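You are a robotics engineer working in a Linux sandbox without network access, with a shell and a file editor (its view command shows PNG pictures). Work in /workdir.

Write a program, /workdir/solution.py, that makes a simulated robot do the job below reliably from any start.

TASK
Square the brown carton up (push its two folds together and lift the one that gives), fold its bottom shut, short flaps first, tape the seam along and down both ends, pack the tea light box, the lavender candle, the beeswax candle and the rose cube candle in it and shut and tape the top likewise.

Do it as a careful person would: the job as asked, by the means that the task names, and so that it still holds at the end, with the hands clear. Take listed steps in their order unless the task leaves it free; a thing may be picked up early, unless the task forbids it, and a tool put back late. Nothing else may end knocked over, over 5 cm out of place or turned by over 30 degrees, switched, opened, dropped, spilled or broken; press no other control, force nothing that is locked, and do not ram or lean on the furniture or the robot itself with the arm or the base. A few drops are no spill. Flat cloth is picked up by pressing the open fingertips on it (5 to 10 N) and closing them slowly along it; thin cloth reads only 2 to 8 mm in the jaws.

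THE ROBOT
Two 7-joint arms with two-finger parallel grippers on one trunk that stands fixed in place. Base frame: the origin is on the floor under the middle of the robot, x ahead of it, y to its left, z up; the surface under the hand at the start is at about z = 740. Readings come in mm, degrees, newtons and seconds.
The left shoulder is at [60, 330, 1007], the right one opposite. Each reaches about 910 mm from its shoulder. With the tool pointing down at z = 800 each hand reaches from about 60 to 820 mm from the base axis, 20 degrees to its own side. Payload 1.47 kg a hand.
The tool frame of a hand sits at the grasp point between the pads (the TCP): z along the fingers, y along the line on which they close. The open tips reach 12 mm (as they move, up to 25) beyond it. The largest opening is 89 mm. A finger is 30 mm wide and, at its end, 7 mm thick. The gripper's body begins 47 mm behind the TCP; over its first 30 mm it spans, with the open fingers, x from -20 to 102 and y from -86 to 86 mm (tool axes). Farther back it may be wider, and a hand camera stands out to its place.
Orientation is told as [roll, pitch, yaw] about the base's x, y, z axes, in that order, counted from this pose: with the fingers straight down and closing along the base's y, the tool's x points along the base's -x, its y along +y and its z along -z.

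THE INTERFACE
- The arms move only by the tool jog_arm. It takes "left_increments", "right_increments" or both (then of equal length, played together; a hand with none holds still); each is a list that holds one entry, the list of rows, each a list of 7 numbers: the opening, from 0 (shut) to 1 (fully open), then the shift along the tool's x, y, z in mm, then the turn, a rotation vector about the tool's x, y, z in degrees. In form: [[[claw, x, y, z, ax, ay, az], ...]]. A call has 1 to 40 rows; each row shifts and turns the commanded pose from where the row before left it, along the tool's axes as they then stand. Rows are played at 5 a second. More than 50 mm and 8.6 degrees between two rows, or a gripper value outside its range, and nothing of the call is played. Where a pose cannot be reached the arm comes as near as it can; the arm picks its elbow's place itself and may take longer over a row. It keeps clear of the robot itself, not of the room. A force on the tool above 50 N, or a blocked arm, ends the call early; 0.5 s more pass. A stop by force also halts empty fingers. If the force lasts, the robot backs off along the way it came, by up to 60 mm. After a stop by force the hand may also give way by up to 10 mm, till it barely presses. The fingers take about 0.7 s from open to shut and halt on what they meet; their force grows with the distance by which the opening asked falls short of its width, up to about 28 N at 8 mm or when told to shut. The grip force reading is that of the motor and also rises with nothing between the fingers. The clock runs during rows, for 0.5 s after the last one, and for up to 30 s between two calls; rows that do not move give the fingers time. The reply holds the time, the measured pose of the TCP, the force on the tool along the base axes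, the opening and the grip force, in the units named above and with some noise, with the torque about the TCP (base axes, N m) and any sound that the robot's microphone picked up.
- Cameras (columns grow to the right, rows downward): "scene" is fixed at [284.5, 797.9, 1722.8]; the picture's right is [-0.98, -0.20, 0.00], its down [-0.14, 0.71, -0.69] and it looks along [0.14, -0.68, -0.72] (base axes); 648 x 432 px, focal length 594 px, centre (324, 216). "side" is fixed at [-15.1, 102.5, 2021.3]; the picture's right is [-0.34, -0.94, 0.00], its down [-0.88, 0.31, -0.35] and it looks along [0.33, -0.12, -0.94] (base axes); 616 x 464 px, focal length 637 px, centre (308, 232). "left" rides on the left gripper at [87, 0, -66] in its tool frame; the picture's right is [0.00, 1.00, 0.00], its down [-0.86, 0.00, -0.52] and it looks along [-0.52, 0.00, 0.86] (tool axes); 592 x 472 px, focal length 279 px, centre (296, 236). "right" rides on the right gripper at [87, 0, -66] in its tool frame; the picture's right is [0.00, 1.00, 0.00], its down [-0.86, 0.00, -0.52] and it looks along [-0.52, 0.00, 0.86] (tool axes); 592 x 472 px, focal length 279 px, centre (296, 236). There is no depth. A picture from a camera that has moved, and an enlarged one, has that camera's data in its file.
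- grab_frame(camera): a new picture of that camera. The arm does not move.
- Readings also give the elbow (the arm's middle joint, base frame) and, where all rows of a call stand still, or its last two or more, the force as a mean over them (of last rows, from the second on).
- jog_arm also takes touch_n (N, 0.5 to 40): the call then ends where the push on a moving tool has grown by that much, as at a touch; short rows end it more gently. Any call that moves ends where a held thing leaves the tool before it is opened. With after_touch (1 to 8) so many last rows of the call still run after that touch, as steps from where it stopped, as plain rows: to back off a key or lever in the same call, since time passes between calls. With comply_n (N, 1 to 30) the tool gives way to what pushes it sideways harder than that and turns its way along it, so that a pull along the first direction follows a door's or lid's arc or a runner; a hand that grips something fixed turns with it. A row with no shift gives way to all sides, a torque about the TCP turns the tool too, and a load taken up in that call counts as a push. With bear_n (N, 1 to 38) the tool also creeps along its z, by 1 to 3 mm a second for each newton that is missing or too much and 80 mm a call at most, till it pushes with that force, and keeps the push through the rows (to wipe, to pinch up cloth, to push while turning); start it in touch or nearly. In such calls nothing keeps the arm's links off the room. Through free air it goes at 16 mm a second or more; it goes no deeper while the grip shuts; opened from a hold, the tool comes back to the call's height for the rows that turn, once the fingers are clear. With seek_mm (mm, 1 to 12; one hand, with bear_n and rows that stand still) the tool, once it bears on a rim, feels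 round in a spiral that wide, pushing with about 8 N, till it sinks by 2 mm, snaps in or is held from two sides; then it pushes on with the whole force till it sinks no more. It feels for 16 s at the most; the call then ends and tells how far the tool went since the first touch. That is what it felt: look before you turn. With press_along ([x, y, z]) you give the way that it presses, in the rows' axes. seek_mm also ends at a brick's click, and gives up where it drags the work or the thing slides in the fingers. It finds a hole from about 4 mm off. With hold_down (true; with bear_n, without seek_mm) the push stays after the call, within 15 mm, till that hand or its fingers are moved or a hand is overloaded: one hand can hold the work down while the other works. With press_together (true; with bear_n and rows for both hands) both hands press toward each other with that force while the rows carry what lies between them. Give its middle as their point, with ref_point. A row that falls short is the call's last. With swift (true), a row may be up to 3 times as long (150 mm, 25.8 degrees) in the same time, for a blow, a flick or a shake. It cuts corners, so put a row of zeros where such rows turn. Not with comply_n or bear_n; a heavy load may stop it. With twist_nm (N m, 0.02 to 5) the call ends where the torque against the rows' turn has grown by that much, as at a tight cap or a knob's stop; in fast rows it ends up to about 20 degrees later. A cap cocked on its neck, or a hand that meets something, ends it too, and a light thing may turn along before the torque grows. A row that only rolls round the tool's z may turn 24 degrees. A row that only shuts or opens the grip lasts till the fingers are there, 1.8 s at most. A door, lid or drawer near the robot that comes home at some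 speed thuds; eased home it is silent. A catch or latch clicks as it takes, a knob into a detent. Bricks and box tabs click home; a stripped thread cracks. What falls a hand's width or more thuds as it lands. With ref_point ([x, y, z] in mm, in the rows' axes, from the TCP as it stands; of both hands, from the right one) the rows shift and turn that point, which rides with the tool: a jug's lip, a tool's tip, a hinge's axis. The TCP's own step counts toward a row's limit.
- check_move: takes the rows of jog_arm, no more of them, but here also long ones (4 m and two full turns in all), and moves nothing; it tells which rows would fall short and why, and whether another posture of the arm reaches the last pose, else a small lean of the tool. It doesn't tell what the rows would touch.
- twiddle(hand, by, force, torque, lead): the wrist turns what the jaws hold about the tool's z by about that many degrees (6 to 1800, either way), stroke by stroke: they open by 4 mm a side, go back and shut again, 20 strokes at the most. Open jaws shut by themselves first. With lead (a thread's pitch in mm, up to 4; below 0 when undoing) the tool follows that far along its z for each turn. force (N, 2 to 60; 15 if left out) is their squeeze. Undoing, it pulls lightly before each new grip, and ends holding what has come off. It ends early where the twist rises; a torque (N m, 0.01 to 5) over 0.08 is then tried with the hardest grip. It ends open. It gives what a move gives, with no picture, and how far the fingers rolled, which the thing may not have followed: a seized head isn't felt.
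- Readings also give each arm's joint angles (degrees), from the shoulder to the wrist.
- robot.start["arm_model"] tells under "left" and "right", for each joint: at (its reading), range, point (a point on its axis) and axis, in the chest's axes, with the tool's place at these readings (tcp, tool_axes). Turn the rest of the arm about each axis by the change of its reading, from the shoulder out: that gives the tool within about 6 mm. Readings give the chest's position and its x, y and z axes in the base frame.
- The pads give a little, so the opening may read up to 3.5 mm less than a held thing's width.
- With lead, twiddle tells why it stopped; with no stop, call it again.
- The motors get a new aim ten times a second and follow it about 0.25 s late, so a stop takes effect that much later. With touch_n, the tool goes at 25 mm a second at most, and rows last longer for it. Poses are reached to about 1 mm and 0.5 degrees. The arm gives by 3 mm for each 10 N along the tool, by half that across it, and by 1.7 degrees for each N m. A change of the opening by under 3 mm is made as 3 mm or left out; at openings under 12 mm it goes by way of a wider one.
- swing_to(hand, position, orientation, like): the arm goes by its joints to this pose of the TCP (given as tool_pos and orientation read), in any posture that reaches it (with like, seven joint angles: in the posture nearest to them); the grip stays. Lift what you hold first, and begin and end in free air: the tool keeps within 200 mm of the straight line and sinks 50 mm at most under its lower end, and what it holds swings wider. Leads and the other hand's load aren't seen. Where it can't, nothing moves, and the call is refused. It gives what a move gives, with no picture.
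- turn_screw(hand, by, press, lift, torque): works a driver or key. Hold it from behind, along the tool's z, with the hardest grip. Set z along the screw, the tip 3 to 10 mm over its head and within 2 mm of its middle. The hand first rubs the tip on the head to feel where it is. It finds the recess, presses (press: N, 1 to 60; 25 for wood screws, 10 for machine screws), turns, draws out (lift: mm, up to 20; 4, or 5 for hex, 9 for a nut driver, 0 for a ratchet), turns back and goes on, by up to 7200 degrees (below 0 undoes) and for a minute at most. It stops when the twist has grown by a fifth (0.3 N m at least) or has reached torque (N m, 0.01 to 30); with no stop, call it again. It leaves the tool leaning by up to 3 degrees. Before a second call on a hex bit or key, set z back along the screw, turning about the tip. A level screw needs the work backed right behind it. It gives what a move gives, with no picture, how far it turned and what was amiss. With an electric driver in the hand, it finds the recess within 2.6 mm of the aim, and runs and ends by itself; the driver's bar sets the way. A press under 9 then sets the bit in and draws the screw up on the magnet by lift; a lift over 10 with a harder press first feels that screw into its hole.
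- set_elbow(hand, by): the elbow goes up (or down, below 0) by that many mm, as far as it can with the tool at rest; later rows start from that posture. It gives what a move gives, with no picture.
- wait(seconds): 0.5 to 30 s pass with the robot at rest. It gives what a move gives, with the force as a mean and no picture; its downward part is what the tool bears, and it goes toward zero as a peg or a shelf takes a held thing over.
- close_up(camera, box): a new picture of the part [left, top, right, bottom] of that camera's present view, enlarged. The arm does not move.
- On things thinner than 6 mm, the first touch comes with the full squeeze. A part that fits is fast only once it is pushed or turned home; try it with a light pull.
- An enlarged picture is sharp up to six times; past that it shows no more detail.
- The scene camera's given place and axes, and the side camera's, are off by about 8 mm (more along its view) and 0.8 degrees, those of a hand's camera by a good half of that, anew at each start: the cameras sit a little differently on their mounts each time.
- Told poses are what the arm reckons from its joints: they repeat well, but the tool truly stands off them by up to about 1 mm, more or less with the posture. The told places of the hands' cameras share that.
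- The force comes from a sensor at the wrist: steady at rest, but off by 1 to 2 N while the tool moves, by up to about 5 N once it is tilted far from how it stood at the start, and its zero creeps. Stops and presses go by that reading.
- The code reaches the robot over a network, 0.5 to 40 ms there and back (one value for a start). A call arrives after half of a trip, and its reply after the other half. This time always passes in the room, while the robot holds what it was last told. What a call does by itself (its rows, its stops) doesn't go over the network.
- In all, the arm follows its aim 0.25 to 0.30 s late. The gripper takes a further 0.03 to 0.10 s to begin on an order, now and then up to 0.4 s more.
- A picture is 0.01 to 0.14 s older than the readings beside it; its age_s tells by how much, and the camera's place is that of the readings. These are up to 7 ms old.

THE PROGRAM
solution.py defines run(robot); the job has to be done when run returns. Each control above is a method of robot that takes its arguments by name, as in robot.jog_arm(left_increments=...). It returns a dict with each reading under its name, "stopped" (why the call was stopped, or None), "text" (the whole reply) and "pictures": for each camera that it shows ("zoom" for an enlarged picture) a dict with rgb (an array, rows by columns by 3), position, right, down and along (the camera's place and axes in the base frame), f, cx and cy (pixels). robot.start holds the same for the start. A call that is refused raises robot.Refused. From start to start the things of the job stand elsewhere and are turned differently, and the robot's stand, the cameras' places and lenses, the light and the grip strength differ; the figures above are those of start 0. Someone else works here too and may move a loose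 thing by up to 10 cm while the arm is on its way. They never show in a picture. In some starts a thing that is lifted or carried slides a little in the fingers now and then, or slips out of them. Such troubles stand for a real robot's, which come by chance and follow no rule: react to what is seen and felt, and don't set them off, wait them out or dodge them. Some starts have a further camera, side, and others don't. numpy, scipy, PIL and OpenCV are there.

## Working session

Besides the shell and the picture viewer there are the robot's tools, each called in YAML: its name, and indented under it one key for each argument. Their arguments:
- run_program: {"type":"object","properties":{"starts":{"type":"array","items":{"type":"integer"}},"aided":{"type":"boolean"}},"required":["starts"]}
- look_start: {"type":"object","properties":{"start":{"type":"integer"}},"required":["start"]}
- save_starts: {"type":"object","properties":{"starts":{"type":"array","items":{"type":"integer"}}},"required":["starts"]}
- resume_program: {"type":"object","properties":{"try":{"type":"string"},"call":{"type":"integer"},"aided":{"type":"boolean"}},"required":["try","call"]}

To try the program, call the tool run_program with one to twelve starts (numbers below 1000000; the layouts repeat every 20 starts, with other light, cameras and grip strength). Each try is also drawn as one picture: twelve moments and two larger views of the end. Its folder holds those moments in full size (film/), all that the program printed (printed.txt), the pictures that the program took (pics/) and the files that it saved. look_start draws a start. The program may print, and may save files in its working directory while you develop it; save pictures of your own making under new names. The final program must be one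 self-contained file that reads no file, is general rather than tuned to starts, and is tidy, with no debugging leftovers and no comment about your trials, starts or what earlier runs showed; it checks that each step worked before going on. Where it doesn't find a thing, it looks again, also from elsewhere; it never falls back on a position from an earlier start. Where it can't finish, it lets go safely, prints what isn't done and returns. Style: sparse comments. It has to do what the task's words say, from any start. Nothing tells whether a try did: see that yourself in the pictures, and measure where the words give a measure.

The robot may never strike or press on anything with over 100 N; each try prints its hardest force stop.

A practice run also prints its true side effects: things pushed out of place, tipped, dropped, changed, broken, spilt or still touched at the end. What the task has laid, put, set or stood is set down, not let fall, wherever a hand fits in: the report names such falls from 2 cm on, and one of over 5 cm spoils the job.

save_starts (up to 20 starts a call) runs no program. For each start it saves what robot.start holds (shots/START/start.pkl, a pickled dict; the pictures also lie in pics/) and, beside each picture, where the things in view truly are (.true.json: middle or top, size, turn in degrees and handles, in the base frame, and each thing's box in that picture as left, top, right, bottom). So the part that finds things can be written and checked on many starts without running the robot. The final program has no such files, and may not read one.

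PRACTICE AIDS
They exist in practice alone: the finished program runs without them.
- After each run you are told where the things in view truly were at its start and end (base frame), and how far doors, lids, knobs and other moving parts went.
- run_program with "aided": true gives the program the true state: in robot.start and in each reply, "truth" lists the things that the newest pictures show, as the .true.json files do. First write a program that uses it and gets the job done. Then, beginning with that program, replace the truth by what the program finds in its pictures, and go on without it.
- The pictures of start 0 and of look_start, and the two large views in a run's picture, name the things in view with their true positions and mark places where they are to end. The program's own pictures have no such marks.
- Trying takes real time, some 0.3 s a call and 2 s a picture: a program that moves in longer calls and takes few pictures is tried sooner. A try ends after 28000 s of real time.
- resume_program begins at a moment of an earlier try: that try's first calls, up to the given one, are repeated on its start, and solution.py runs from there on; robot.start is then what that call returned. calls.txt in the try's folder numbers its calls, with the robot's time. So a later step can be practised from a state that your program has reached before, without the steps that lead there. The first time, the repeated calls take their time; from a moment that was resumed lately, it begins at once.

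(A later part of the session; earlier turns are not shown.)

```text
truly, parts that move: brown carton back wall turns from 90 (shut) to 0 (open) degrees: 178 at the start, 48.1 to 178 on the way, 91.6 at the end; brown carton back top flap turns from 90 (shut) to 0 (open) degrees: 0 at the start, -133.6 to 90.4 on the way, 90.3 at the end; brown carton left bottom flap turns from 90 (shut) to 0 (open) degrees: 0 at the start, 0 to 150.1 on the way, 89.7 at the end; brown carton right wall turns from 90 (shut) to 0 (open) degrees: 2 at the start, 2 to 131.9 on the way, 88.4 at the end; brown carton back bottom flap turns from 90 (shut) to 0 (open) degrees: 0 at the start, 0 to 90.4 on the way, 90 at the end; brown carton right bottom flap turns from 90 (shut) to 0 (open) degrees: -0 at the start, -0 to 150.1 on the way, 89.7 at the end; brown carton front bottom flap turns from 90 (shut) to 0 (open) degrees: 0 at the start, 0 to 90.4 on the way, 90 at the end; brown carton front top flap turns from 90 (shut) to 0 (open) degrees: 0 at the start, -121.8 to 90.4 on the way, 90.4 at the end

start 60: the program ran to its end; ended at 1175 s after 613 calls; force stops 0; side effects: none; picture: runs/058_start60/film.png
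truly, at the start (base frame, mm): brown carton middle [312.0, -43.0, 742.0], turned -71.0 degrees; tea light box middle [384.0, 156.0, 758.0], turned 3.0 degrees; brown carton inside top [270.0, -58.0, 808.0], turned -71.0 degrees; lavender candle middle [266.0, 120.0, 760.0], turned -69.0 degrees; beeswax candle middle [494.0, 144.0, 757.0], turned -33.0 degrees; rose cube candle middle [551.0, 45.0, 758.0], turned -173.0 degrees; brown carton back top flap middle [434.0, -137.0, 750.0], turned to 0.0 degrees (shut 90.0, open 0.0); brown carton back wall middle [355.0, -165.0, 750.0], turned to 178.0 degrees (shut 90.0, open 0.0); brown carton right top flap middle [441.0, -167.0, 744.0], turned to -0.0 degrees (shut 90.0, open 0.0); brown carton front top flap middle [391.0, -15.0, 742.0], turned to 0.0 degrees (shut 90.0, open 0.0); brown carton right wall middle [365.0, -194.0, 744.0], turned to 2.0 degrees (shut 90.0, open 0.0); brown carton left top flap middle [378.0, 12.0, 748.0], turned to 0.0 degrees (shut 90.0, open 0.0); brown carton left wall middle [302.0, -14.0, 748.0], turned to 2.0 degrees (shut 90.0, open 0.0); brown carton back bottom flap middle [276.0, -193.0, 750.0], turned to 0.0 degrees (shut 90.0, open 0.0); brown carton right bottom flap middle [290.0, -220.0, 744.0], turned to -0.0 degrees (shut 90.0, open 0.0); brown carton front bottom flap middle [233.0, -71.0, 742.0], turned to 0.0 degrees (shut 90.0, open 0.0)
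truly, at the end (base frame, mm): brown carton middle [527.0, -74.0, 792.0], turned -70.0 degrees; tea light box middle [447.0, -30.0, 765.0], turned 20.0 degrees; brown carton inside top [464.0, -97.0, 748.0], turned -70.0 degrees; lavender candle middle [493.0, -89.0, 763.0], turned -138.0 degrees; beeswax candle middle [431.0, -103.0, 761.0], turned -12.0 degrees; rose cube candle middle [479.0, -158.0, 765.0], turned -160.0 degrees; brown carton right top flap middle [485.0, -157.0, 839.0], turned to 91.0 degrees (shut 90.0, open 0.0); red tape gun middle [428.0, -335.0, 769.0], turned 9.0 degrees; brown carton right wall middle [497.0, -188.0, 792.0], turned to 89.4 degrees (shut 90.0, open 0.0); brown carton back top flap middle [433.0, -109.0, 843.0], turned to 90.4 degrees (shut 90.0, open 0.0); brown carton front top flap middle [496.0, -85.0, 843.0], turned to 90.4 degrees (shut 90.0, open 0.0); brown carton back wall middle [401.0, -120.0, 792.0], turned to 90.6 degrees (shut 90.0, open 0.0); brown wax sponge middle [468.0, -511.0, 747.0], turned 0.0 degrees; brown carton left top flap middle [443.0, -37.0, 838.0], turned to 91.2 degrees (shut 90.0, open 0.0); brown carton back bottom flap middle [433.0, -109.0, 742.0], turned to 90.0 degrees (shut 90.0, open 0.0); yellow wax sponge middle [310.0, -511.0, 747.0], turned 0.0 degrees
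truly, parts that move: brown carton back top flap turns from 90 (shut) to 0 (open) degrees: 0 at the start, -134.6 to 90.5 on the way, 90.4 at the end; brown carton back wall turns from 90 (shut) to 0 (open) degrees: 178 at the start, 46.4 to 178 on the way, 90.6 at the end; brown carton right top flap turns from 90 (shut) to 0 (open) degrees: -0 at the start, -0.6 to 146.5 on the way, 91 at the end; brown carton front top flap turns from 90 (shut) to 0 (open) degrees: 0 at the start, -120.3 to 90.5 on the way, 90.4 at the end; brown carton right wall turns from 90 (shut) to 0 (open) degrees: 2 at the start, 2 to 133.6 on the way, 89.4 at the end; brown carton left top flap turns from 90 (shut) to 0 (open) degrees: 0 at the start, 0 to 146.6 on the way, 91.2 at the end; brown carton left wall turns from 90 (shut) to 0 (open) degrees: 2 at the start, 2 to 133.6 on the way, 89.4 at the end; brown carton back bottom flap turns from 90 (shut) to 0 (open) degrees: 0 at the start, 0 to 90.5 on the way, 90 at the end

start 61: the program ran to its end; ended at 1244 s after 647 calls; force stops 0; side effects: none; picture: runs/058_start61/film.png
truly, at the start (base frame, mm): brown carton middle [350.0, -180.0, 742.0], turned -72.0 degrees; tea light box middle [424.0, 60.0, 758.0], turned 86.0 degrees; brown carton inside top [308.0, -195.0, 808.0], turned -72.0 degrees; lavender candle middle [321.0, 58.0, 760.0], turned 32.0 degrees; beeswax candle middle [540.0, 35.0, 757.0], turned -78.0 degrees; rose cube candle middle [517.0, -103.0, 758.0], turned -167.0 degrees; brown carton back wall middle [391.0, -304.0, 750.0], turned to 178.0 degrees (shut 90.0, open 0.0); brown carton back top flap middle [471.0, -277.0, 750.0], turned to 0.0 degrees (shut 90.0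, open 0.0); brown carton right wall middle [401.0, -332.0, 744.0], turned to 2.0 degrees (shut 90.0, open 0.0); brown carton back bottom flap middle [312.0, -330.0, 750.0], turned to 0.0 degrees (shut 90.0, open 0.0); red tape gun middle [425.0, -461.0, 769.0], turned 2.0 degrees; brown carton right bottom flap middle [325.0, -358.0, 744.0], turned to -0.0 degrees (shut 90.0, open 0.0); brown carton front top flap middle [430.0, -154.0, 742.0], turned to 0.0 degrees (shut 90.0, open 0.0); brown carton left wall middle [341.0, -152.0, 748.0], turned to 2.0 degrees (shut 90.0, open 0.0); brown carton left top flap middle [416.0, -127.0, 748.0], turned to 0.0 degrees (shut 90.0, open 0.0); brown carton front bottom flap middle [271.0, -207.0, 742.0], turned to 0.0 degrees (shut 90.0, open 0.0)
truly, at the end (base frame, mm): brown carton middle [532.0, -130.0, 792.0], turned -70.0 degrees; tea light box middle [454.0, -86.0, 765.0], turned -160.0 degrees; brown carton inside top [469.0, -153.0, 748.0], turned -70.0 degrees; lavender candle middle [499.0, -145.0, 763.0], turned 50.0 degrees; beeswax candle middle [438.0, -160.0, 761.0], turned -55.0 degrees; rose cube candle middle [486.0, -214.0, 765.0], turned -160.0 degrees; brown carton right top flap middle [491.0, -214.0, 839.0], turned to 90.3 degrees (shut 90.0, open 0.0); brown carton back top flap middle [438.0, -167.0, 843.0], turned to 90.4 degrees (shut 90.0, open 0.0); brown carton right wall middle [502.0, -245.0, 792.0], turned to 89.0 degrees (shut 90.0, open 0.0); brown carton front top flap middle [500.0, -142.0, 843.0], turned to 90.4 degrees (shut 90.0, open 0.0); brown carton back wall middle [407.0, -178.0, 792.0], turned to 91.0 degrees (shut 90.0, open 0.0); red tape gun middle [424.0, -461.0, 769.0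], turned 2.0 degrees; brown carton left top flap middle [448.0, -94.0, 839.0], turned to 90.4 degrees (shut 90.0, open 0.0); carton leaflet middle [733.0, -282.0, 873.0], turned -90.0 degrees; brown carton back bottom flap middle [438.0, -167.0, 742.0], turned to 90.0 degrees (shut 90.0, open 0.0); room door lever middle [813.0, 362.0, 1021.0], turned to -0.0 degrees (shut 0.0, open 40.0)
truly, parts that move: brown carton back wall turns from 90 (shut) to 0 (open) degrees: 178 at the start, 46.2 to 178 on the way, 91 at the end; brown carton back top flap turns from 90 (shut) to 0 (open) degrees: 0 at the start, -129.5 to 90.4 on the way, 90.4 at the end; brown carton right wall turns from 90 (shut) to 0 (open) degrees: 2 at the start, 2 to 133.8 on the way, 89 at the end; brown carton back bottom flap turns from 90 (shut) to 0 (open) degrees: 0 at the start, 0 to 90.4 on the way, 90 at the end; brown carton right bottom flap turns from 90 (shut) to 0 (open) degrees: -0 at the start, -0 to 143.9 on the way, 89.6 at the end; brown carton front top flap turns from 90 (shut) to 0 (open) degrees: 0 at the start, -126.9 to 90.4 on the way, 90.4 at the end; brown carton left wall turns from 90 (shut) to 0 (open) degrees: 2 at the start, 2 to 133.8 on the way, 89 at the end; brown carton left top flap turns from 90 (shut) to 0 (open) degrees: 0 at the start, -5 to 146.7 on the way, 90.4 at the end

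start 64: the program ran to its end; ended at 1067 s after 538 calls; force stops 0; side effects: none; picture: runs/058_start64/film.png
truly, at the start (base frame, mm): brown carton middle [482.0, -59.0, 742.0], turned -95.0 degrees; tea light box middle [532.0, 170.0, 758.0], turned 4.0 degrees; brown carton inside top [437.0, -55.0, 808.0], turned -95.0 degrees; lavender candle middle [429.0, 107.0, 760.0], turned -58.0 degrees; beeswax candle middle [690.0, 51.0, 757.0], turned 45.0 degrees; rose cube candle middle [627.0, 178.0, 758.0], turned -107.0 degrees; brown carton back wall middle [471.0, -188.0, 750.0], turned to 178.0 degrees (shut 90.0, open 0.0); brown carton back bottom flap middle [387.0, -181.0, 750.0], turned to 0.0 degrees (shut 90.0, open 0.0); brown carton left wall middle [484.0, -29.0, 748.0], turned to 2.0 degrees (shut 90.0, open 0.0); brown carton front bottom flap middle [398.0, -52.0, 742.0], turned to 0.0 degrees (shut 90.0, open 0.0); brown carton left bottom flap middle [404.0, -22.0, 748.0], turned to 0.0 degrees (shut 90.0, open 0.0); brown carton right wall middle [469.0, -218.0, 744.0], turned to 2.0 degrees (shut 90.0, open 0.0); brown carton right bottom flap middle [389.0, -212.0, 744.0], turned to -0.0 degrees (shut 90.0, open 0.0); brown carton back top flap middle [555.0, -195.0, 750.0], turned to 0.0 degrees (shut 90.0, open 0.0); brown carton front top flap middle [565.0, -66.0, 742.0], turned to 0.0 degrees (shut 90.0, open 0.0); brown carton left top flap middle [564.0, -35.0, 748.0], turned to 0.0 degrees (shut 90.0, open 0.0)
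truly, at the end (base frame, mm): brown carton middle [548.0, -101.0, 792.0], turned -70.0 degrees; tea light box middle [470.0, -64.0, 765.0], turned 23.0 degrees; brown carton inside top [486.0, -124.0, 748.0], turned -70.0 degrees; lavender candle middle [518.0, -120.0, 765.0], turned -43.0 degrees; beeswax candle middle [452.0, -138.0, 761.0], turned 67.0 degrees; rose cube candle middle [503.0, -186.0, 765.0], turned -70.0 degrees; brown carton right top flap middle [508.0, -185.0, 839.0], turned to 90.1 degrees (shut 90.0, open 0.0); brown carton back top flap middle [455.0, -138.0, 843.0], turned to 90.3 degrees (shut 90.0, open 0.0); brown carton right wall middle [520.0, -216.0, 792.0], turned to 88.9 degrees (shut 90.0, open 0.0); red tape gun middle [558.0, -380.0, 769.0], turned -6.0 degrees; brown carton front top flap middle [517.0, -112.0, 843.0], turned to 90.4 degrees (shut 90.0, open 0.0); brown carton back wall middle [424.0, -149.0, 792.0], turned to 91.1 degrees (shut 90.0, open 0.0); brown carton left top flap middle [464.0, -65.0, 839.0], turned to 90.1 degrees (shut 90.0, open 0.0); yellow wax sponge middle [460.0, -511.0, 747.0], turned 0.0 degrees; brown carton back bottom flap middle [455.0, -138.0, 742.0], turned to 90.0 degrees (shut 90.0, open 0.0); brown carton front bottom flap middle [517.0, -112.0, 742.0], turned to 90.0 degrees (shut 90.0, open 0.0)
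truly, parts that move: brown carton back wall turns from 90 (shut) to 0 (open) degrees: 178 at the start, 46.2 to 178 on the way, 91.1 at the end; brown carton back bottom flap turns from 90 (shut) to 0 (open) degrees: 0 at the start, 0 to 90.4 on the way, 90 at the end; brown carton left wall turns from 90 (shut) to 0 (open) degrees: 2 at the start, 2 to 133.8 on the way, 88.9 at the end; brown carton front bottom flap turns from 90 (shut) to 0 (open) degrees: 0 at the start, 0 to 90.4 on the way, 90 at the end; brown carton left bottom flap turns from 90 (shut) to 0 (open) degrees: 0 at the start, 0 to 149.6 on the way, 89.6 at the end; brown carton right wall turns from 90 (shut) to 0 (open) degrees: 2 at the start, 2 to 133.8 on the way, 88.9 at the end; brown carton right bottom flap turns from 90 (shut) to 0 (open) degrees: -0 at the start, -0 to 147.9 on the way, 89.6 at the end; brown carton back top flap turns from 90 (shut) to 0 (open) degrees: 0 at the start, -132.2 to 90.4 on the way, 90.3 at the end

start 65: the program ran to its end; ended at 1210 s after 616 calls; force stops 0; side effects: none; picture: runs/058_start65/film.png
truly, at the start (base frame, mm): brown carton middle [517.0, -190.0, 742.0], turned -94.0 degrees; tea light box middle [487.0, -12.0, 758.0], turned -153.0 degrees; brown carton inside top [472.0, -187.0, 808.0], turned -94.0 degrees; lavender candle middle [374.0, 1.0, 760.0], turned 62.0 degrees; beeswax candle middle [594.0, -8.0, 757.0], turned -69.0 degrees; rose cube candle middle [702.0, -23.0, 758.0], turned 12.0 degrees; brown carton back bottom flap middle [424.0, -313.0, 750.0], turned to 0.0 degrees (shut 90.0, open 0.0); brown carton right bottom flap middle [426.0, -344.0, 744.0], turned to -0.0 degrees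 (shut 90.0, open 0.0); brown carton left bottom flap middle [439.0, -154.0, 748.0], turned to 0.0 degrees (shut 90.0, open 0.0); brown carton front bottom flap middle [433.0, -184.0, 742.0], turned to 0.0 degrees (shut 90.0, open 0.0); brown carton back wall middle [508.0, -319.0, 750.0], turned to 178.0 degrees (shut 90.0, open 0.0); brown carton left wall middle [519.0, -160.0, 748.0], turned to 2.0 degrees (shut 90.0, open 0.0); brown carton right wall middle [506.0, -349.0, 744.0], turned to 2.0 degrees (shut 90.0, open 0.0); brown carton left top flap middle [598.0, -165.0, 748.0], turned to 0.0 degrees (shut 90.0, open 0.0); brown carton back top flap middle [591.0, -325.0, 750.0], turned to 0.0 degrees (shut 90.0, open 0.0); brown carton right top flap middle [585.0, -355.0, 744.0], turned to -0.0 degrees (shut 90.0, open 0.0)
truly, at the end (base frame, mm): brown carton middle [548.0, -102.0, 792.0], turned -70.0 degrees; tea light box middle [470.0, -58.0, 765.0], turned -161.0 degrees; brown carton inside top [485.0, -124.0, 748.0], turned -70.0 degrees; lavender candle middle [517.0, -119.0, 765.0], turned 82.0 degrees; beeswax candle middle [457.0, -135.0, 761.0], turned 134.0 degrees; rose cube candle middle [505.0, -189.0, 765.0], turned 20.0 degrees; brown carton right top flap middle [506.0, -186.0, 839.0], turned to 90.4 degrees (shut 90.0, open 0.0); brown carton right wall middle [518.0, -217.0, 792.0], turned to 88.8 degrees (shut 90.0, open 0.0); brown carton back top flap middle [454.0, -138.0, 843.0], turned to 90.4 degrees (shut 90.0, open 0.0); brown carton front top flap middle [517.0, -113.0, 843.0], turned to 90.4 degrees (shut 90.0, open 0.0); brown carton back wall middle [423.0, -149.0, 792.0], turned to 91.2 degrees (shut 90.0, open 0.0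); brown carton left top flap middle [464.0, -65.0, 839.0], turned to 90.6 degrees (shut 90.0, open 0.0); red tape gun middle [476.0, -538.0, 769.0], turned -5.0 degrees; brown carton back bottom flap middle [454.0, -138.0, 742.0], turned to 90.0 degrees (shut 90.0, open 0.0); brown carton front bottom flap middle [517.0, -113.0, 742.0], turned to 90.0 degrees (shut 90.0, open 0.0); brown carton left wall middle [453.0, -34.0, 792.0], turned to 88.8 degrees (shut 90.0, open 0.0)
truly, parts that move: brown carton back bottom flap turns from 90 (shut) to 0 (open) degrees: 0 at the start, 0 to 90.4 on the way, 90 at the end; brown carton right bottom flap turns from 90 (shut) to 0 (open) degrees: -0 at the start, -0 to 147.1 on the way, 89.6 at the end; brown carton left bottom flap turns from 90 (shut) to 0 (open) degrees: 0 at the start, 0 to 150.6 on the way, 89.6 at the end; brown carton front bottom flap turns from 90 (shut) to 0 (open) degrees: 0 at the start, 0 to 90.4 on the way, 90 at the end; brown carton back wall turns from 90 (shut) to 0 (open) degrees: 178 at the start, 48.7 to 178 on the way, 91.2 at the end; brown carton left wall turns from 90 (shut) to 0 (open) degrees: 2 at the start, 2 to 131.3 on the way, 88.8 at the end; brown carton right wall turns from 90 (shut) to 0 (open) degrees: 2 at the start, 2 to 131.3 on the way, 88.8 at the end; brown carton left top flap turns from 90 (shut) to 0 (open) degrees: 0 at the start, 0 to 146.6 on the way, 90.6 at the end

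start 66: the program ran to its end; ended at 1172 s after 602 calls; force stops 0; side effects: none; picture: runs/058_start66/film.png
truly, at the start (base frame, mm): brown carton middle [330.0, -114.0, 742.0], turned -85.0 degrees; tea light box middle [443.0, 47.0, 758.0], turned -167.0 degrees; brown carton inside top [285.0, -118.0, 808.0], turned -85.0 degrees; lavender candle middle [270.0, 39.0, 760.0], turned 175.0 degrees; beeswax candle middle [555.0, 98.0, 757.0], turned 172.0 degrees; rose cube candle middle [506.0, -78.0, 758.0], turned 165.0 degrees; brown carton back top flap middle [424.0, -237.0, 750.0], turned to 0.0 degrees (shut 90.0, open 0.0); brown carton back wall middle [340.0, -243.0, 750.0], turned to 178.0 degrees (shut 90.0, open 0.0); brown carton front top flap middle [413.0, -107.0, 742.0], turned to 0.0 degrees (shut 90.0, open 0.0); brown carton left top flap middle [407.0, -78.0, 748.0], turned to 0.0 degrees (shut 90.0, open 0.0); brown carton left wall middle [327.0, -84.0, 748.0], turned to 2.0 degrees (shut 90.0, open 0.0); brown carton back bottom flap middle [256.0, -250.0, 750.0], turned to 0.0 degrees (shut 90.0, open 0.0); carton leaflet middle [739.0, -225.0, 873.0], turned -90.0 degrees; red tape gun middle [404.0, -475.0, 769.0], turned 0.0 degrees; brown carton front bottom flap middle [246.0, -121.0, 742.0], turned to 0.0 degrees (shut 90.0, open 0.0); brown carton left bottom flap middle [247.0, -90.0, 748.0], turned to 0.0 degrees (shut 90.0, open 0.0)
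truly, at the end (base frame, mm): brown carton middle [529.0, -134.0, 792.0], turned -70.0 degrees; tea light box middle [451.0, -90.0, 765.0], turned -159.0 degrees; brown carton inside top [467.0, -156.0, 748.0], turned -70.0 degrees; lavender candle middle [496.0, -148.0, 763.0], turned 165.0 degrees; beeswax candle middle [434.0, -167.0, 761.0], turned -166.0 degrees; rose cube candle middle [483.0, -219.0, 765.0], turned -160.0 degrees; brown carton right top flap middle [488.0, -217.0, 839.0], turned to 91.0 degrees (shut 90.0, open 0.0); brown carton back top flap middle [435.0, -169.0, 843.0], turned to 90.4 degrees (shut 90.0, open 0.0); brown carton right wall middle [500.0, -248.0, 792.0], turned to 89.2 degrees (shut 90.0, open 0.0); brown carton front top flap middle [498.0, -145.0, 843.0], turned to 90.4 degrees (shut 90.0, open 0.0); brown carton back wall middle [404.0, -181.0, 792.0], turned to 90.8 degrees (shut 90.0, open 0.0); red tape gun middle [405.0, -474.0, 769.0], turned 0.0 degrees; brown carton left top flap middle [445.0, -97.0, 839.0], turned to 90.9 degrees (shut 90.0, open 0.0); brown carton back bottom flap middle [435.0, -169.0, 742.0], turned to 90.0 degrees (shut 90.0, open 0.0); brown carton front bottom flap middle [498.0, -145.0, 742.0], turned to 90.0 degrees (shut 90.0, open 0.0); room door lever middle [813.0, 362.0, 1021.0], turned to -0.0 degrees (shut 0.0, open 40.0)
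truly, parts that move: brown carton back top flap turns from 90 (shut) to 0 (open) degrees: 0 at the start, -133.2 to 90.5 on the way, 90.4 at the end; brown carton back wall turns from 90 (shut) to 0 (open) degrees: 178 at the start, 46.4 to 178 on the way, 90.8 at the end; brown carton front top flap turns from 90 (shut) to 0 (open) degrees: 0 at the start, -124.1 to 90.4 on the way, 90.4 at the end; brown carton left top flap turns from 90 (shut) to 0 (open) degrees: 0 at the start, 0 to 146.6 on the way, 90.9 at the end; brown carton left wall turns from 90 (shut) to 0 (open) degrees: 2 at the start, 2 to 133.6 on the way, 89.2 at the end; brown carton back bottom flap turns from 90 (shut) to 0 (open) degrees: 0 at the start, 0 to 90.4 on the way, 90 at the end; brown carton front bottom flap turns from 90 (shut) to 0 (open) degrees: 0 at the start, 0 to 90.5 on the way, 90 at the end; brown carton left bottom flap turns from 90 (shut) to 0 (open) degrees: 0 at the start, 0 to 148.6 on the way, 89.7 at the end

start 69: the program ran to its end; ended at 1096 s after 577 calls; force stops 0; side effects: none; picture: runs/058_start69/film.png
truly, at the start (base frame, mm): brown carton middle [490.0, -67.0, 742.0], turned -82.0 degrees; tea light box middle [446.0, 109.0, 758.0], turned -87.0 degrees; brown carton inside top [446.0, -73.0, 808.0], turned -82.0 degrees; lavender candle middle [632.0, -34.0, 760.0], turned -123.0 degrees; beeswax candle middle [361.0, 113.0, 757.0], turned -91.0 degrees; rose cube candle middle [675.0, 54.0, 758.0], turned -171.0 degrees; brown carton back bottom flap middle [426.0, -207.0, 750.0], turned to 0.0 degrees (shut 90.0, open 0.0); brown carton right bottom flap middle [434.0, -237.0, 744.0], turned to -0.0 degrees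 (shut 90.0, open 0.0); brown carton back wall middle [509.0, -196.0, 750.0], turned to 178.0 degrees (shut 90.0, open 0.0); brown carton right wall middle [513.0, -226.0, 744.0], turned to 2.0 degrees (shut 90.0, open 0.0); brown carton front bottom flap middle [408.0, -79.0, 742.0], turned to 0.0 degrees (shut 90.0, open 0.0); brown carton left bottom flap middle [407.0, -48.0, 748.0], turned to 0.0 degrees (shut 90.0, open 0.0); brown carton left wall middle [486.0, -37.0, 748.0], turned to 2.0 degrees (shut 90.0, open 0.0); brown carton back top flap middle [592.0, -184.0, 750.0], turned to 0.0 degrees (shut 90.0, open 0.0); brown carton right top flap middle [592.0, -214.0, 744.0], turned to -0.0 degrees (shut 90.0, open 0.0); brown carton left top flap middle [565.0, -26.0, 748.0], turned to 0.0 degrees (shut 90.0, open 0.0)
truly, at the end (base frame, mm): brown carton middle [530.0, -133.0, 792.0], turned -70.0 degrees; tea light box middle [452.0, -90.0, 765.0], turned -160.0 degrees; brown carton inside top [467.0, -155.0, 748.0], turned -70.0 degrees; lavender candle middle [496.0, -149.0, 764.0], turned -98.0 degrees; beeswax candle middle [433.0, -165.0, 761.0], turned -69.0 degrees; rose cube candle middle [482.0, -217.0, 765.0], turned -160.0 degrees; brown carton right top flap middle [488.0, -217.0, 839.0], turned to 90.2 degrees (shut 90.0, open 0.0); brown carton back top flap middle [436.0, -169.0, 843.0], turned to 90.4 degrees (shut 90.0, open 0.0); brown carton right wall middle [500.0, -248.0, 792.0], turned to 89.0 degrees (shut 90.0, open 0.0); brown carton front top flap middle [499.0, -144.0, 843.0], turned to 90.4 degrees (shut 90.0, open 0.0); red tape gun middle [479.0, -436.0, 769.0], turned -8.0 degrees; brown carton back wall middle [405.0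, -180.0, 792.0], turned to 91.0 degrees (shut 90.0, open 0.0); brown carton left top flap middle [447.0, -96.0, 839.0], turned to 90.2 degrees (shut 90.0, open 0.0); brown carton back bottom flap middle [436.0, -169.0, 742.0], turned to 90.0 degrees (shut 90.0, open 0.0); brown carton front bottom flap middle [499.0, -144.0, 742.0], turned to 90.0 degrees (shut 90.0, open 0.0); brown carton left wall middle [435.0, -65.0, 792.0], turned to 89.0 degrees (shut 90.0, open 0.0)
truly, parts that move: brown carton back bottom flap turns from 90 (shut) to 0 (open) degrees: 0 at the start, 0 to 90.5 on the way, 90 at the end; brown carton right bottom flap turns from 90 (shut) to 0 (open) degrees: -0 at the start, -0 to 149.7 on the way, 89.7 at the end; brown carton back wall turns from 90 (shut) to 0 (open) degrees: 178 at the start, 45.7 to 178 on the way, 91 at the end; brown carton right wall turns from 90 (shut) to 0 (open) degrees: 2 at the start, 2 to 134.3 on the way, 89 at the end; brown carton front bottom flap turns from 90 (shut) to 0 (open) degrees: 0 at the start, 0 to 90.6 on the way, 90 at the end; brown carton left bottom flap turns from 90 (shut) to 0 (open) degrees: 0 at the start, 0 to 148.9 on the way, 89.7 at the end; brown carton left wall turns from 90 (shut) to 0 (open) degrees: 2 at the start, 2 to 134.3 on the way, 89 at the end; brown carton back top flap turns from 90 (shut) to 0 (open) degrees: 0 at the start, -133.4 to 90.4 on the way, 90.4 at the end

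start 72: the program ran to its end; ended at 1094 s after 556 calls; force stops 0; side effects: none; picture: runs/058_start72/film.png
truly, at the start (base frame, mm): brown carton middle [423.0, -54.0, 742.0], turned -72.0 degrees; tea light box middle [394.0, 127.0, 758.0], turned -94.0 degrees; brown carton inside top [380.0, -68.0, 808.0], turned -72.0 degrees; lavender candle middle [264.0, 124.0, 760.0], turned -158.0 degrees; beeswax candle middle [597.0, 126.0, 757.0], turned -44.0 degrees; rose cube candle middle [610.0, -4.0, 758.0], turned 154.0 degrees; red tape gun middle [511.0, -390.0, 769.0], turned -2.0 degrees; carton leaflet middle [805.0, -239.0, 873.0], turned -84.0 degrees; brown carton right top flap middle [549.0, -181.0, 744.0], turned to -0.0 degrees (shut 90.0, open 0.0); brown carton back top flap middle [543.0, -151.0, 750.0], turned to 0.0 degrees (shut 90.0, open 0.0); brown carton right wall middle [473.0, -206.0, 744.0], turned to 2.0 degrees (shut 90.0, open 0.0); brown carton back wall middle [463.0, -177.0, 750.0], turned to 178.0 degrees (shut 90.0, open 0.0); brown carton left top flap middle [489.0, 0.0, 748.0], turned to 0.0 degrees (shut 90.0, open 0.0); brown carton left wall middle [413.0, -25.0, 748.0], turned to 2.0 degrees (shut 90.0, open 0.0); brown carton right bottom flap middle [397.0, -231.0, 744.0], turned to -0.0 degrees (shut 90.0, open 0.0); brown carton back bottom flap middle [384.0, -204.0, 750.0], turned to 0.0 degrees (shut 90.0, open 0.0)
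truly, at the end (base frame, mm): brown carton middle [549.0, -104.0, 792.0], turned -70.0 degrees; tea light box middle [519.0, -191.0, 765.0], turned -159.0 degrees; brown carton inside top [487.0, -127.0, 748.0], turned -70.0 degrees; lavender candle middle [516.0, -114.0, 763.0], turned 163.0 degrees; beeswax candle middle [459.0, -145.0, 761.0], turned -25.0 degrees; rose cube candle middle [460.0, -74.0, 765.0], turned -160.0 degrees; brown carton right top flap middle [509.0, -187.0, 839.0], turned to 90.7 degrees (shut 90.0, open 0.0); brown carton back top flap middle [456.0, -140.0, 843.0], turned to 90.4 degrees (shut 90.0, open 0.0); brown carton right wall middle [521.0, -218.0, 792.0], turned to 89.3 degrees (shut 90.0, open 0.0); red tape gun middle [512.0, -390.0, 769.0], turned -2.0 degrees; brown carton front top flap middle [518.0, -115.0, 843.0], turned to 90.4 degrees (shut 90.0, open 0.0); brown carton back wall middle [425.0, -152.0, 792.0], turned to 90.7 degrees (shut 90.0, open 0.0); brown carton left top flap middle [465.0, -68.0, 839.0], turned to 90.9 degrees (shut 90.0, open 0.0); brown carton back bottom flap middle [456.0, -140.0, 742.0], turned to 90.0 degrees (shut 90.0, open 0.0); brown carton front bottom flap middle [518.0, -115.0, 742.0], turned to 90.0 degrees (shut 90.0, open 0.0); brown wax sponge middle [518.0, -561.0, 747.0], turned 0.0 degrees
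truly, parts that move: brown carton right top flap turns from 90 (shut) to 0 (open) degrees: -0 at the start, -0.1 to 146.9 on the way, 90.7 at the end; brown carton back top flap turns from 90 (shut) to 0 (open) degrees: 0 at the start, -133.3 to 90.5 on the way, 90.4 at the end; brown carton right wall turns from 90 (shut) to 0 (open) degrees: 2 at the start, 2 to 133.1 on the way, 89.3 at the end; brown carton back wall turns from 90 (shut) to 0 (open) degrees: 178 at the start, 46.9 to 178 on the way, 90.7 at the end; brown carton left top flap turns from 90 (shut) to 0 (open) degrees: 0 at the start, 0 to 146.5 on the way, 90.9 at the end; brown carton left wall turns from 90 (shut) to 0 (open) degrees: 2 at the start, 2 to 133.1 on the way, 89.3 at the end; brown carton right bottom flap turns from 90 (shut) to 0 (open) degrees: -0 at the start, -0 to 148.6 on the way, 89.7 at the end; brown carton back bottom flap turns from 90 (shut) to 0 (open) degrees: 0 at the start, 0 to 90.4 on the way, 90 at the end
```

```bash
cd /workdir && cat q.sh; grep -n -A70 "#### 13" runs/058_start76/log.txt | cut -c1-260
```

```text
for R in $(ls -d /workdir/runs/$1*); do echo "== $(basename $R)"; grep -E "${2:-Trouble|JUMP|STOP|HEARD|CRASH|GAVE|NOTICED|REACH|END}" $R/log.txt | sed 's/  */ /g;s/\[ /[/g;s/\.0\b//g' | cut -c1-${4:-170} | head -${3:-14}; done
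112: 957 #### 13 tape the top (call 480, real 904)
113- 969 see gun 0.91 3 err [0.5 0.2] -0.5
114- 982 glide [-21.9   3.4   4.   97.4  27.   64.3 -65.1] [  80.9  -68.4  -65.9  134.3  -80.5   33.2 -142.5] 14
115- 990 gun grip [44.9  0.3 31.7] 34.2 0.41 1.00 179
116- 990    true grip resid [-0.3  1.3  1.3] [array([-1. ,  1. ,  4.6])]
117- 994 see carton 0.83 2 err [ 1.7 -1.9] 0.2
118-1006 held [ 2.1 -0.6 -3.6] C[568, -71, 792] y-70 t90 Bt=90 Ft=90 Lt=90 Rt=90 
119-1010 gun grip [45.1  0.5 31.7] 34.5 0.36 1.00 181
120-1010    true grip resid [-0.4  0.4  1.3] [array([-0.6,  0.3,  4.8])]
121-1020   lay [-101.4   -7.4  -10. ] [-111.7  -10.4   -8. ] F -5.0
122-1030   lay [-35.    7.9   0. ] [-34.1  10.6  -0.3] F -7.9
123-1032 STOP jog_arm stopped in row 5 (left hand): the held thing left the tool; the commanded pose is now the measured one
124-1050   lay [40.   7.9 20. ] [39.  11.  20.6] F -8.8
125-1053 gun grip [44.7  0.9 32. ] 31.4 0.24 1.00 154
126-1053    true grip resid [-1.1  1.7  0.2] [array([-1.4,  1.1,  5.1])]
127-1062   lay [90.   5.8 52. ] [86.1 11.1 53.9] F -6.2
128-1073   lay [ 95.6 -44.4  52. ] [103.3 -45.6  50.8] F -5.3
129-1075   cut [102.5 -46.1  41.7] ['snap']
130-1102 gun grip [43.7  1.1 29. ] 37.2 0.22 1.00 155
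131-1102    true grip resid [-0.3  1.5  1.2] [array([-0.3,  0.9,  2.6])]
132-1104 STOP jog_arm stopped in row 5 (right hand): the held thing left the tool; the commanded pose is now the measured one
133-Trouble: the gun has slipped out of the fingers
134-1127 found carton [81.8] err [ 0.2 -0.4] 0.2
135-1127 found gun [85.5] err [-3.7  0.6] -1.5 stale
136-1141 see gun 0.87 3 err [ 1.3 -0.5] 0.0
137-1154 glide [-25.3   8.3   5.9  90.2  29.   73.5 -77.8] [  80.9  -68.4  -65.9  134.2  -80.8   33.3 -142.2] 14
138-1161 gun grip [46.9  0.5 30.5] 29.6 0.28 1.00 153
139-1161    true grip resid [-0.6  0.9 -0.2] [array([-0.7,  0.5,  2.2])]
140-1166 see carton 0.83 2 err [ 0.2 -1.5] 0.8
141-1178 held [ 0.8 -0.2 -3.1] C[569, -73, 792] y-70 t90 Bt=90 Ft=90 Lt=90 Rt=90 
142-1180 gun grip [47.3  0.2 30.2] 29.9 0.32 1.00 154
143-1180    true grip resid [-0.5  0.4 -0.5] [array([-0.8,  0.6,  2.7])]
144-1189   lay [-104.9   -8.2  -10. ] [-112.9  -10.2   -8.5] F -5.0
145-1198   lay [-35.    7.4   0. ] [-34.1  10.6  -0.2] F -8.1
146-1217   lay [40.   8.2 20. ] [38.6 11.6 20.4] F -8.7
147-1220 gun grip [47.1  0.8 31.7] 27.2 0.27 1.00 135
148-1220    true grip resid [-0.8  1.4  0.1] [array([-1.6,  0.4,  3.4])]
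149-1230   lay [90.   6.5 52. ] [86.6 11.  53.7] F -7.3
150-1240   lay [ 95.9 -44.3  52. ] [103.2 -46.   50.6] F -5.1
151-1242   cut [102.4 -45.8  41.9] ['snap']
152-1268 gun grip [46.   1.4 29.4] 32.0 0.12 1.00 140
153-1268    true grip resid [-0.9  1.6  0.9] [array([-1.3,  1.6,  1. ])]
154-1270 STOP jog_arm stopped in row 5 (right hand): the force on the tool passed its limit at 50 N (the readings are from after the stop); th
155-Trouble: stopped in row 5 (right hand): the force on the tool passed its limit at 50 N (the readings are from after the stop); the commanded pose is now the measured one
156-1275 REACH right hand out of reach, approached as far as the arm can: row 10 (row 10: the arm is stretched; short by 19.0 mm and 0.0 degrees)
157-1276 SHORT [('right', ([ 808.6, -385.6,  829. ]), ([  0.7,  -2.1, 196.4]), ([-0.5,  1.5, -0.3]), ([-14.5,  61.8,   8.5,  21.2,  20.3,  82.5, -63.7]), ([0.2, 0.1, 4.1]))] 30/30
158-Trouble: the gun has slipped out of the fingers
159-1277 GAVE UP tape the top
160-1278 END C[570, -74, 792] y-70 t90 Lt=90 Rt=90  real 1355 cpu 50
```

```bash
cd /workdir && sh q.sh 058 "Trouble|JUMP|STOP|SHORT|HEARD|NOTICED|CRASH|REACH" 8 200
```

```text
== 058_start60
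 502 STOP jog_arm stopped in row 6 (left hand): the held thing left the tool; the commanded pose is now the measured one
== 058_start61
 229 !!JUMP carton 14 [369, -193, 744]->[359, -203, 742] yaw -72->-66 fresh=True call 118 dist [177, 374, 200, 373] ['clear_away', 'shift_good', 'convey', 'grasp', 'push']
Trouble: the carton is not where it was
 329 !!JUMP carton 118 [359, -203, 742]->[464, -150, 742] yaw -66->-70 fresh=False call 173 dist [323, 333, 323, 333] ['attempt', 'make_room', 'clear_away', 'shift_good', 'convey']
== 058_start63
 821 STOP jog_arm stopped in row 5 (left hand): the held thing left the tool; the commanded pose is now the measured one
 821 HEARD {'thud'}
Trouble: the beeswax has slipped out of the fingers
== 058_start64
== 058_start65
 262 !!JUMP carton 115 [517, -231, 742]->[484, -121, 742] yaw -94->-71 fresh=False call 135 dist [302, 307, 302, 307] ['attempt', 'make_room', 'clear_away', 'shift_good', 'convey']
 496 STOP jog_arm stopped in row 7 (left hand): the held thing left the tool; the commanded pose is now the measured one
 821 !!JUMP beeswax 74 [630, -451, 757]->[643, -378, 757] yaw -69->-68 fresh=True call 419 dist [843, 112, 842, 62] ['attempt', 'pack', 'convey', 'grasp', 'push']
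Trouble: the beeswax is not between the fingers
== 058_start66
== 058_start69
1000 STOP jog_arm stopped in row 5 (left hand): the held thing left the tool; the commanded pose is now the measured one
== 058_start72
 440 STOP jog_arm stopped in row 6 (left hand): the held thing left the tool; the commanded pose is now the measured one
== 058_start73
== 058_start76
Trouble: out of the arms' reach
1032 STOP jog_arm stopped in row 5 (left hand): the held thing left the tool; the commanded pose is now the measured one
1104 STOP jog_arm stopped in row 5 (right hand): the held thing left the tool; the commanded pose is now the measured one
Trouble: the gun has slipped out of the fingers
1270 STOP jog_arm stopped in row 5 (right hand): the force on the tool passed its limit at 50 N (the readings are from after the stop); th
Trouble: stopped in row 5 (right hand): the force on the tool passed its limit at 50 N (the readings are from after the stop); the commanded pose is now the measured one
1275 REACH right hand out of reach, approached as far as the arm can: row 10 (row 10: the arm is stretched; short by 19 mm and 0 degrees)
1276 SHORT [('right', ([808.6, -385.6, 829. ]), ([0.7, -2.1, 196.4]), ([-0.5, 1.5, -0.3]), ([-14.5, 61.8, 8.5, 21.2, 20.3, 82.5, -63.7]), ([0.2, 0.1, 4.1]))] 30/30
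```

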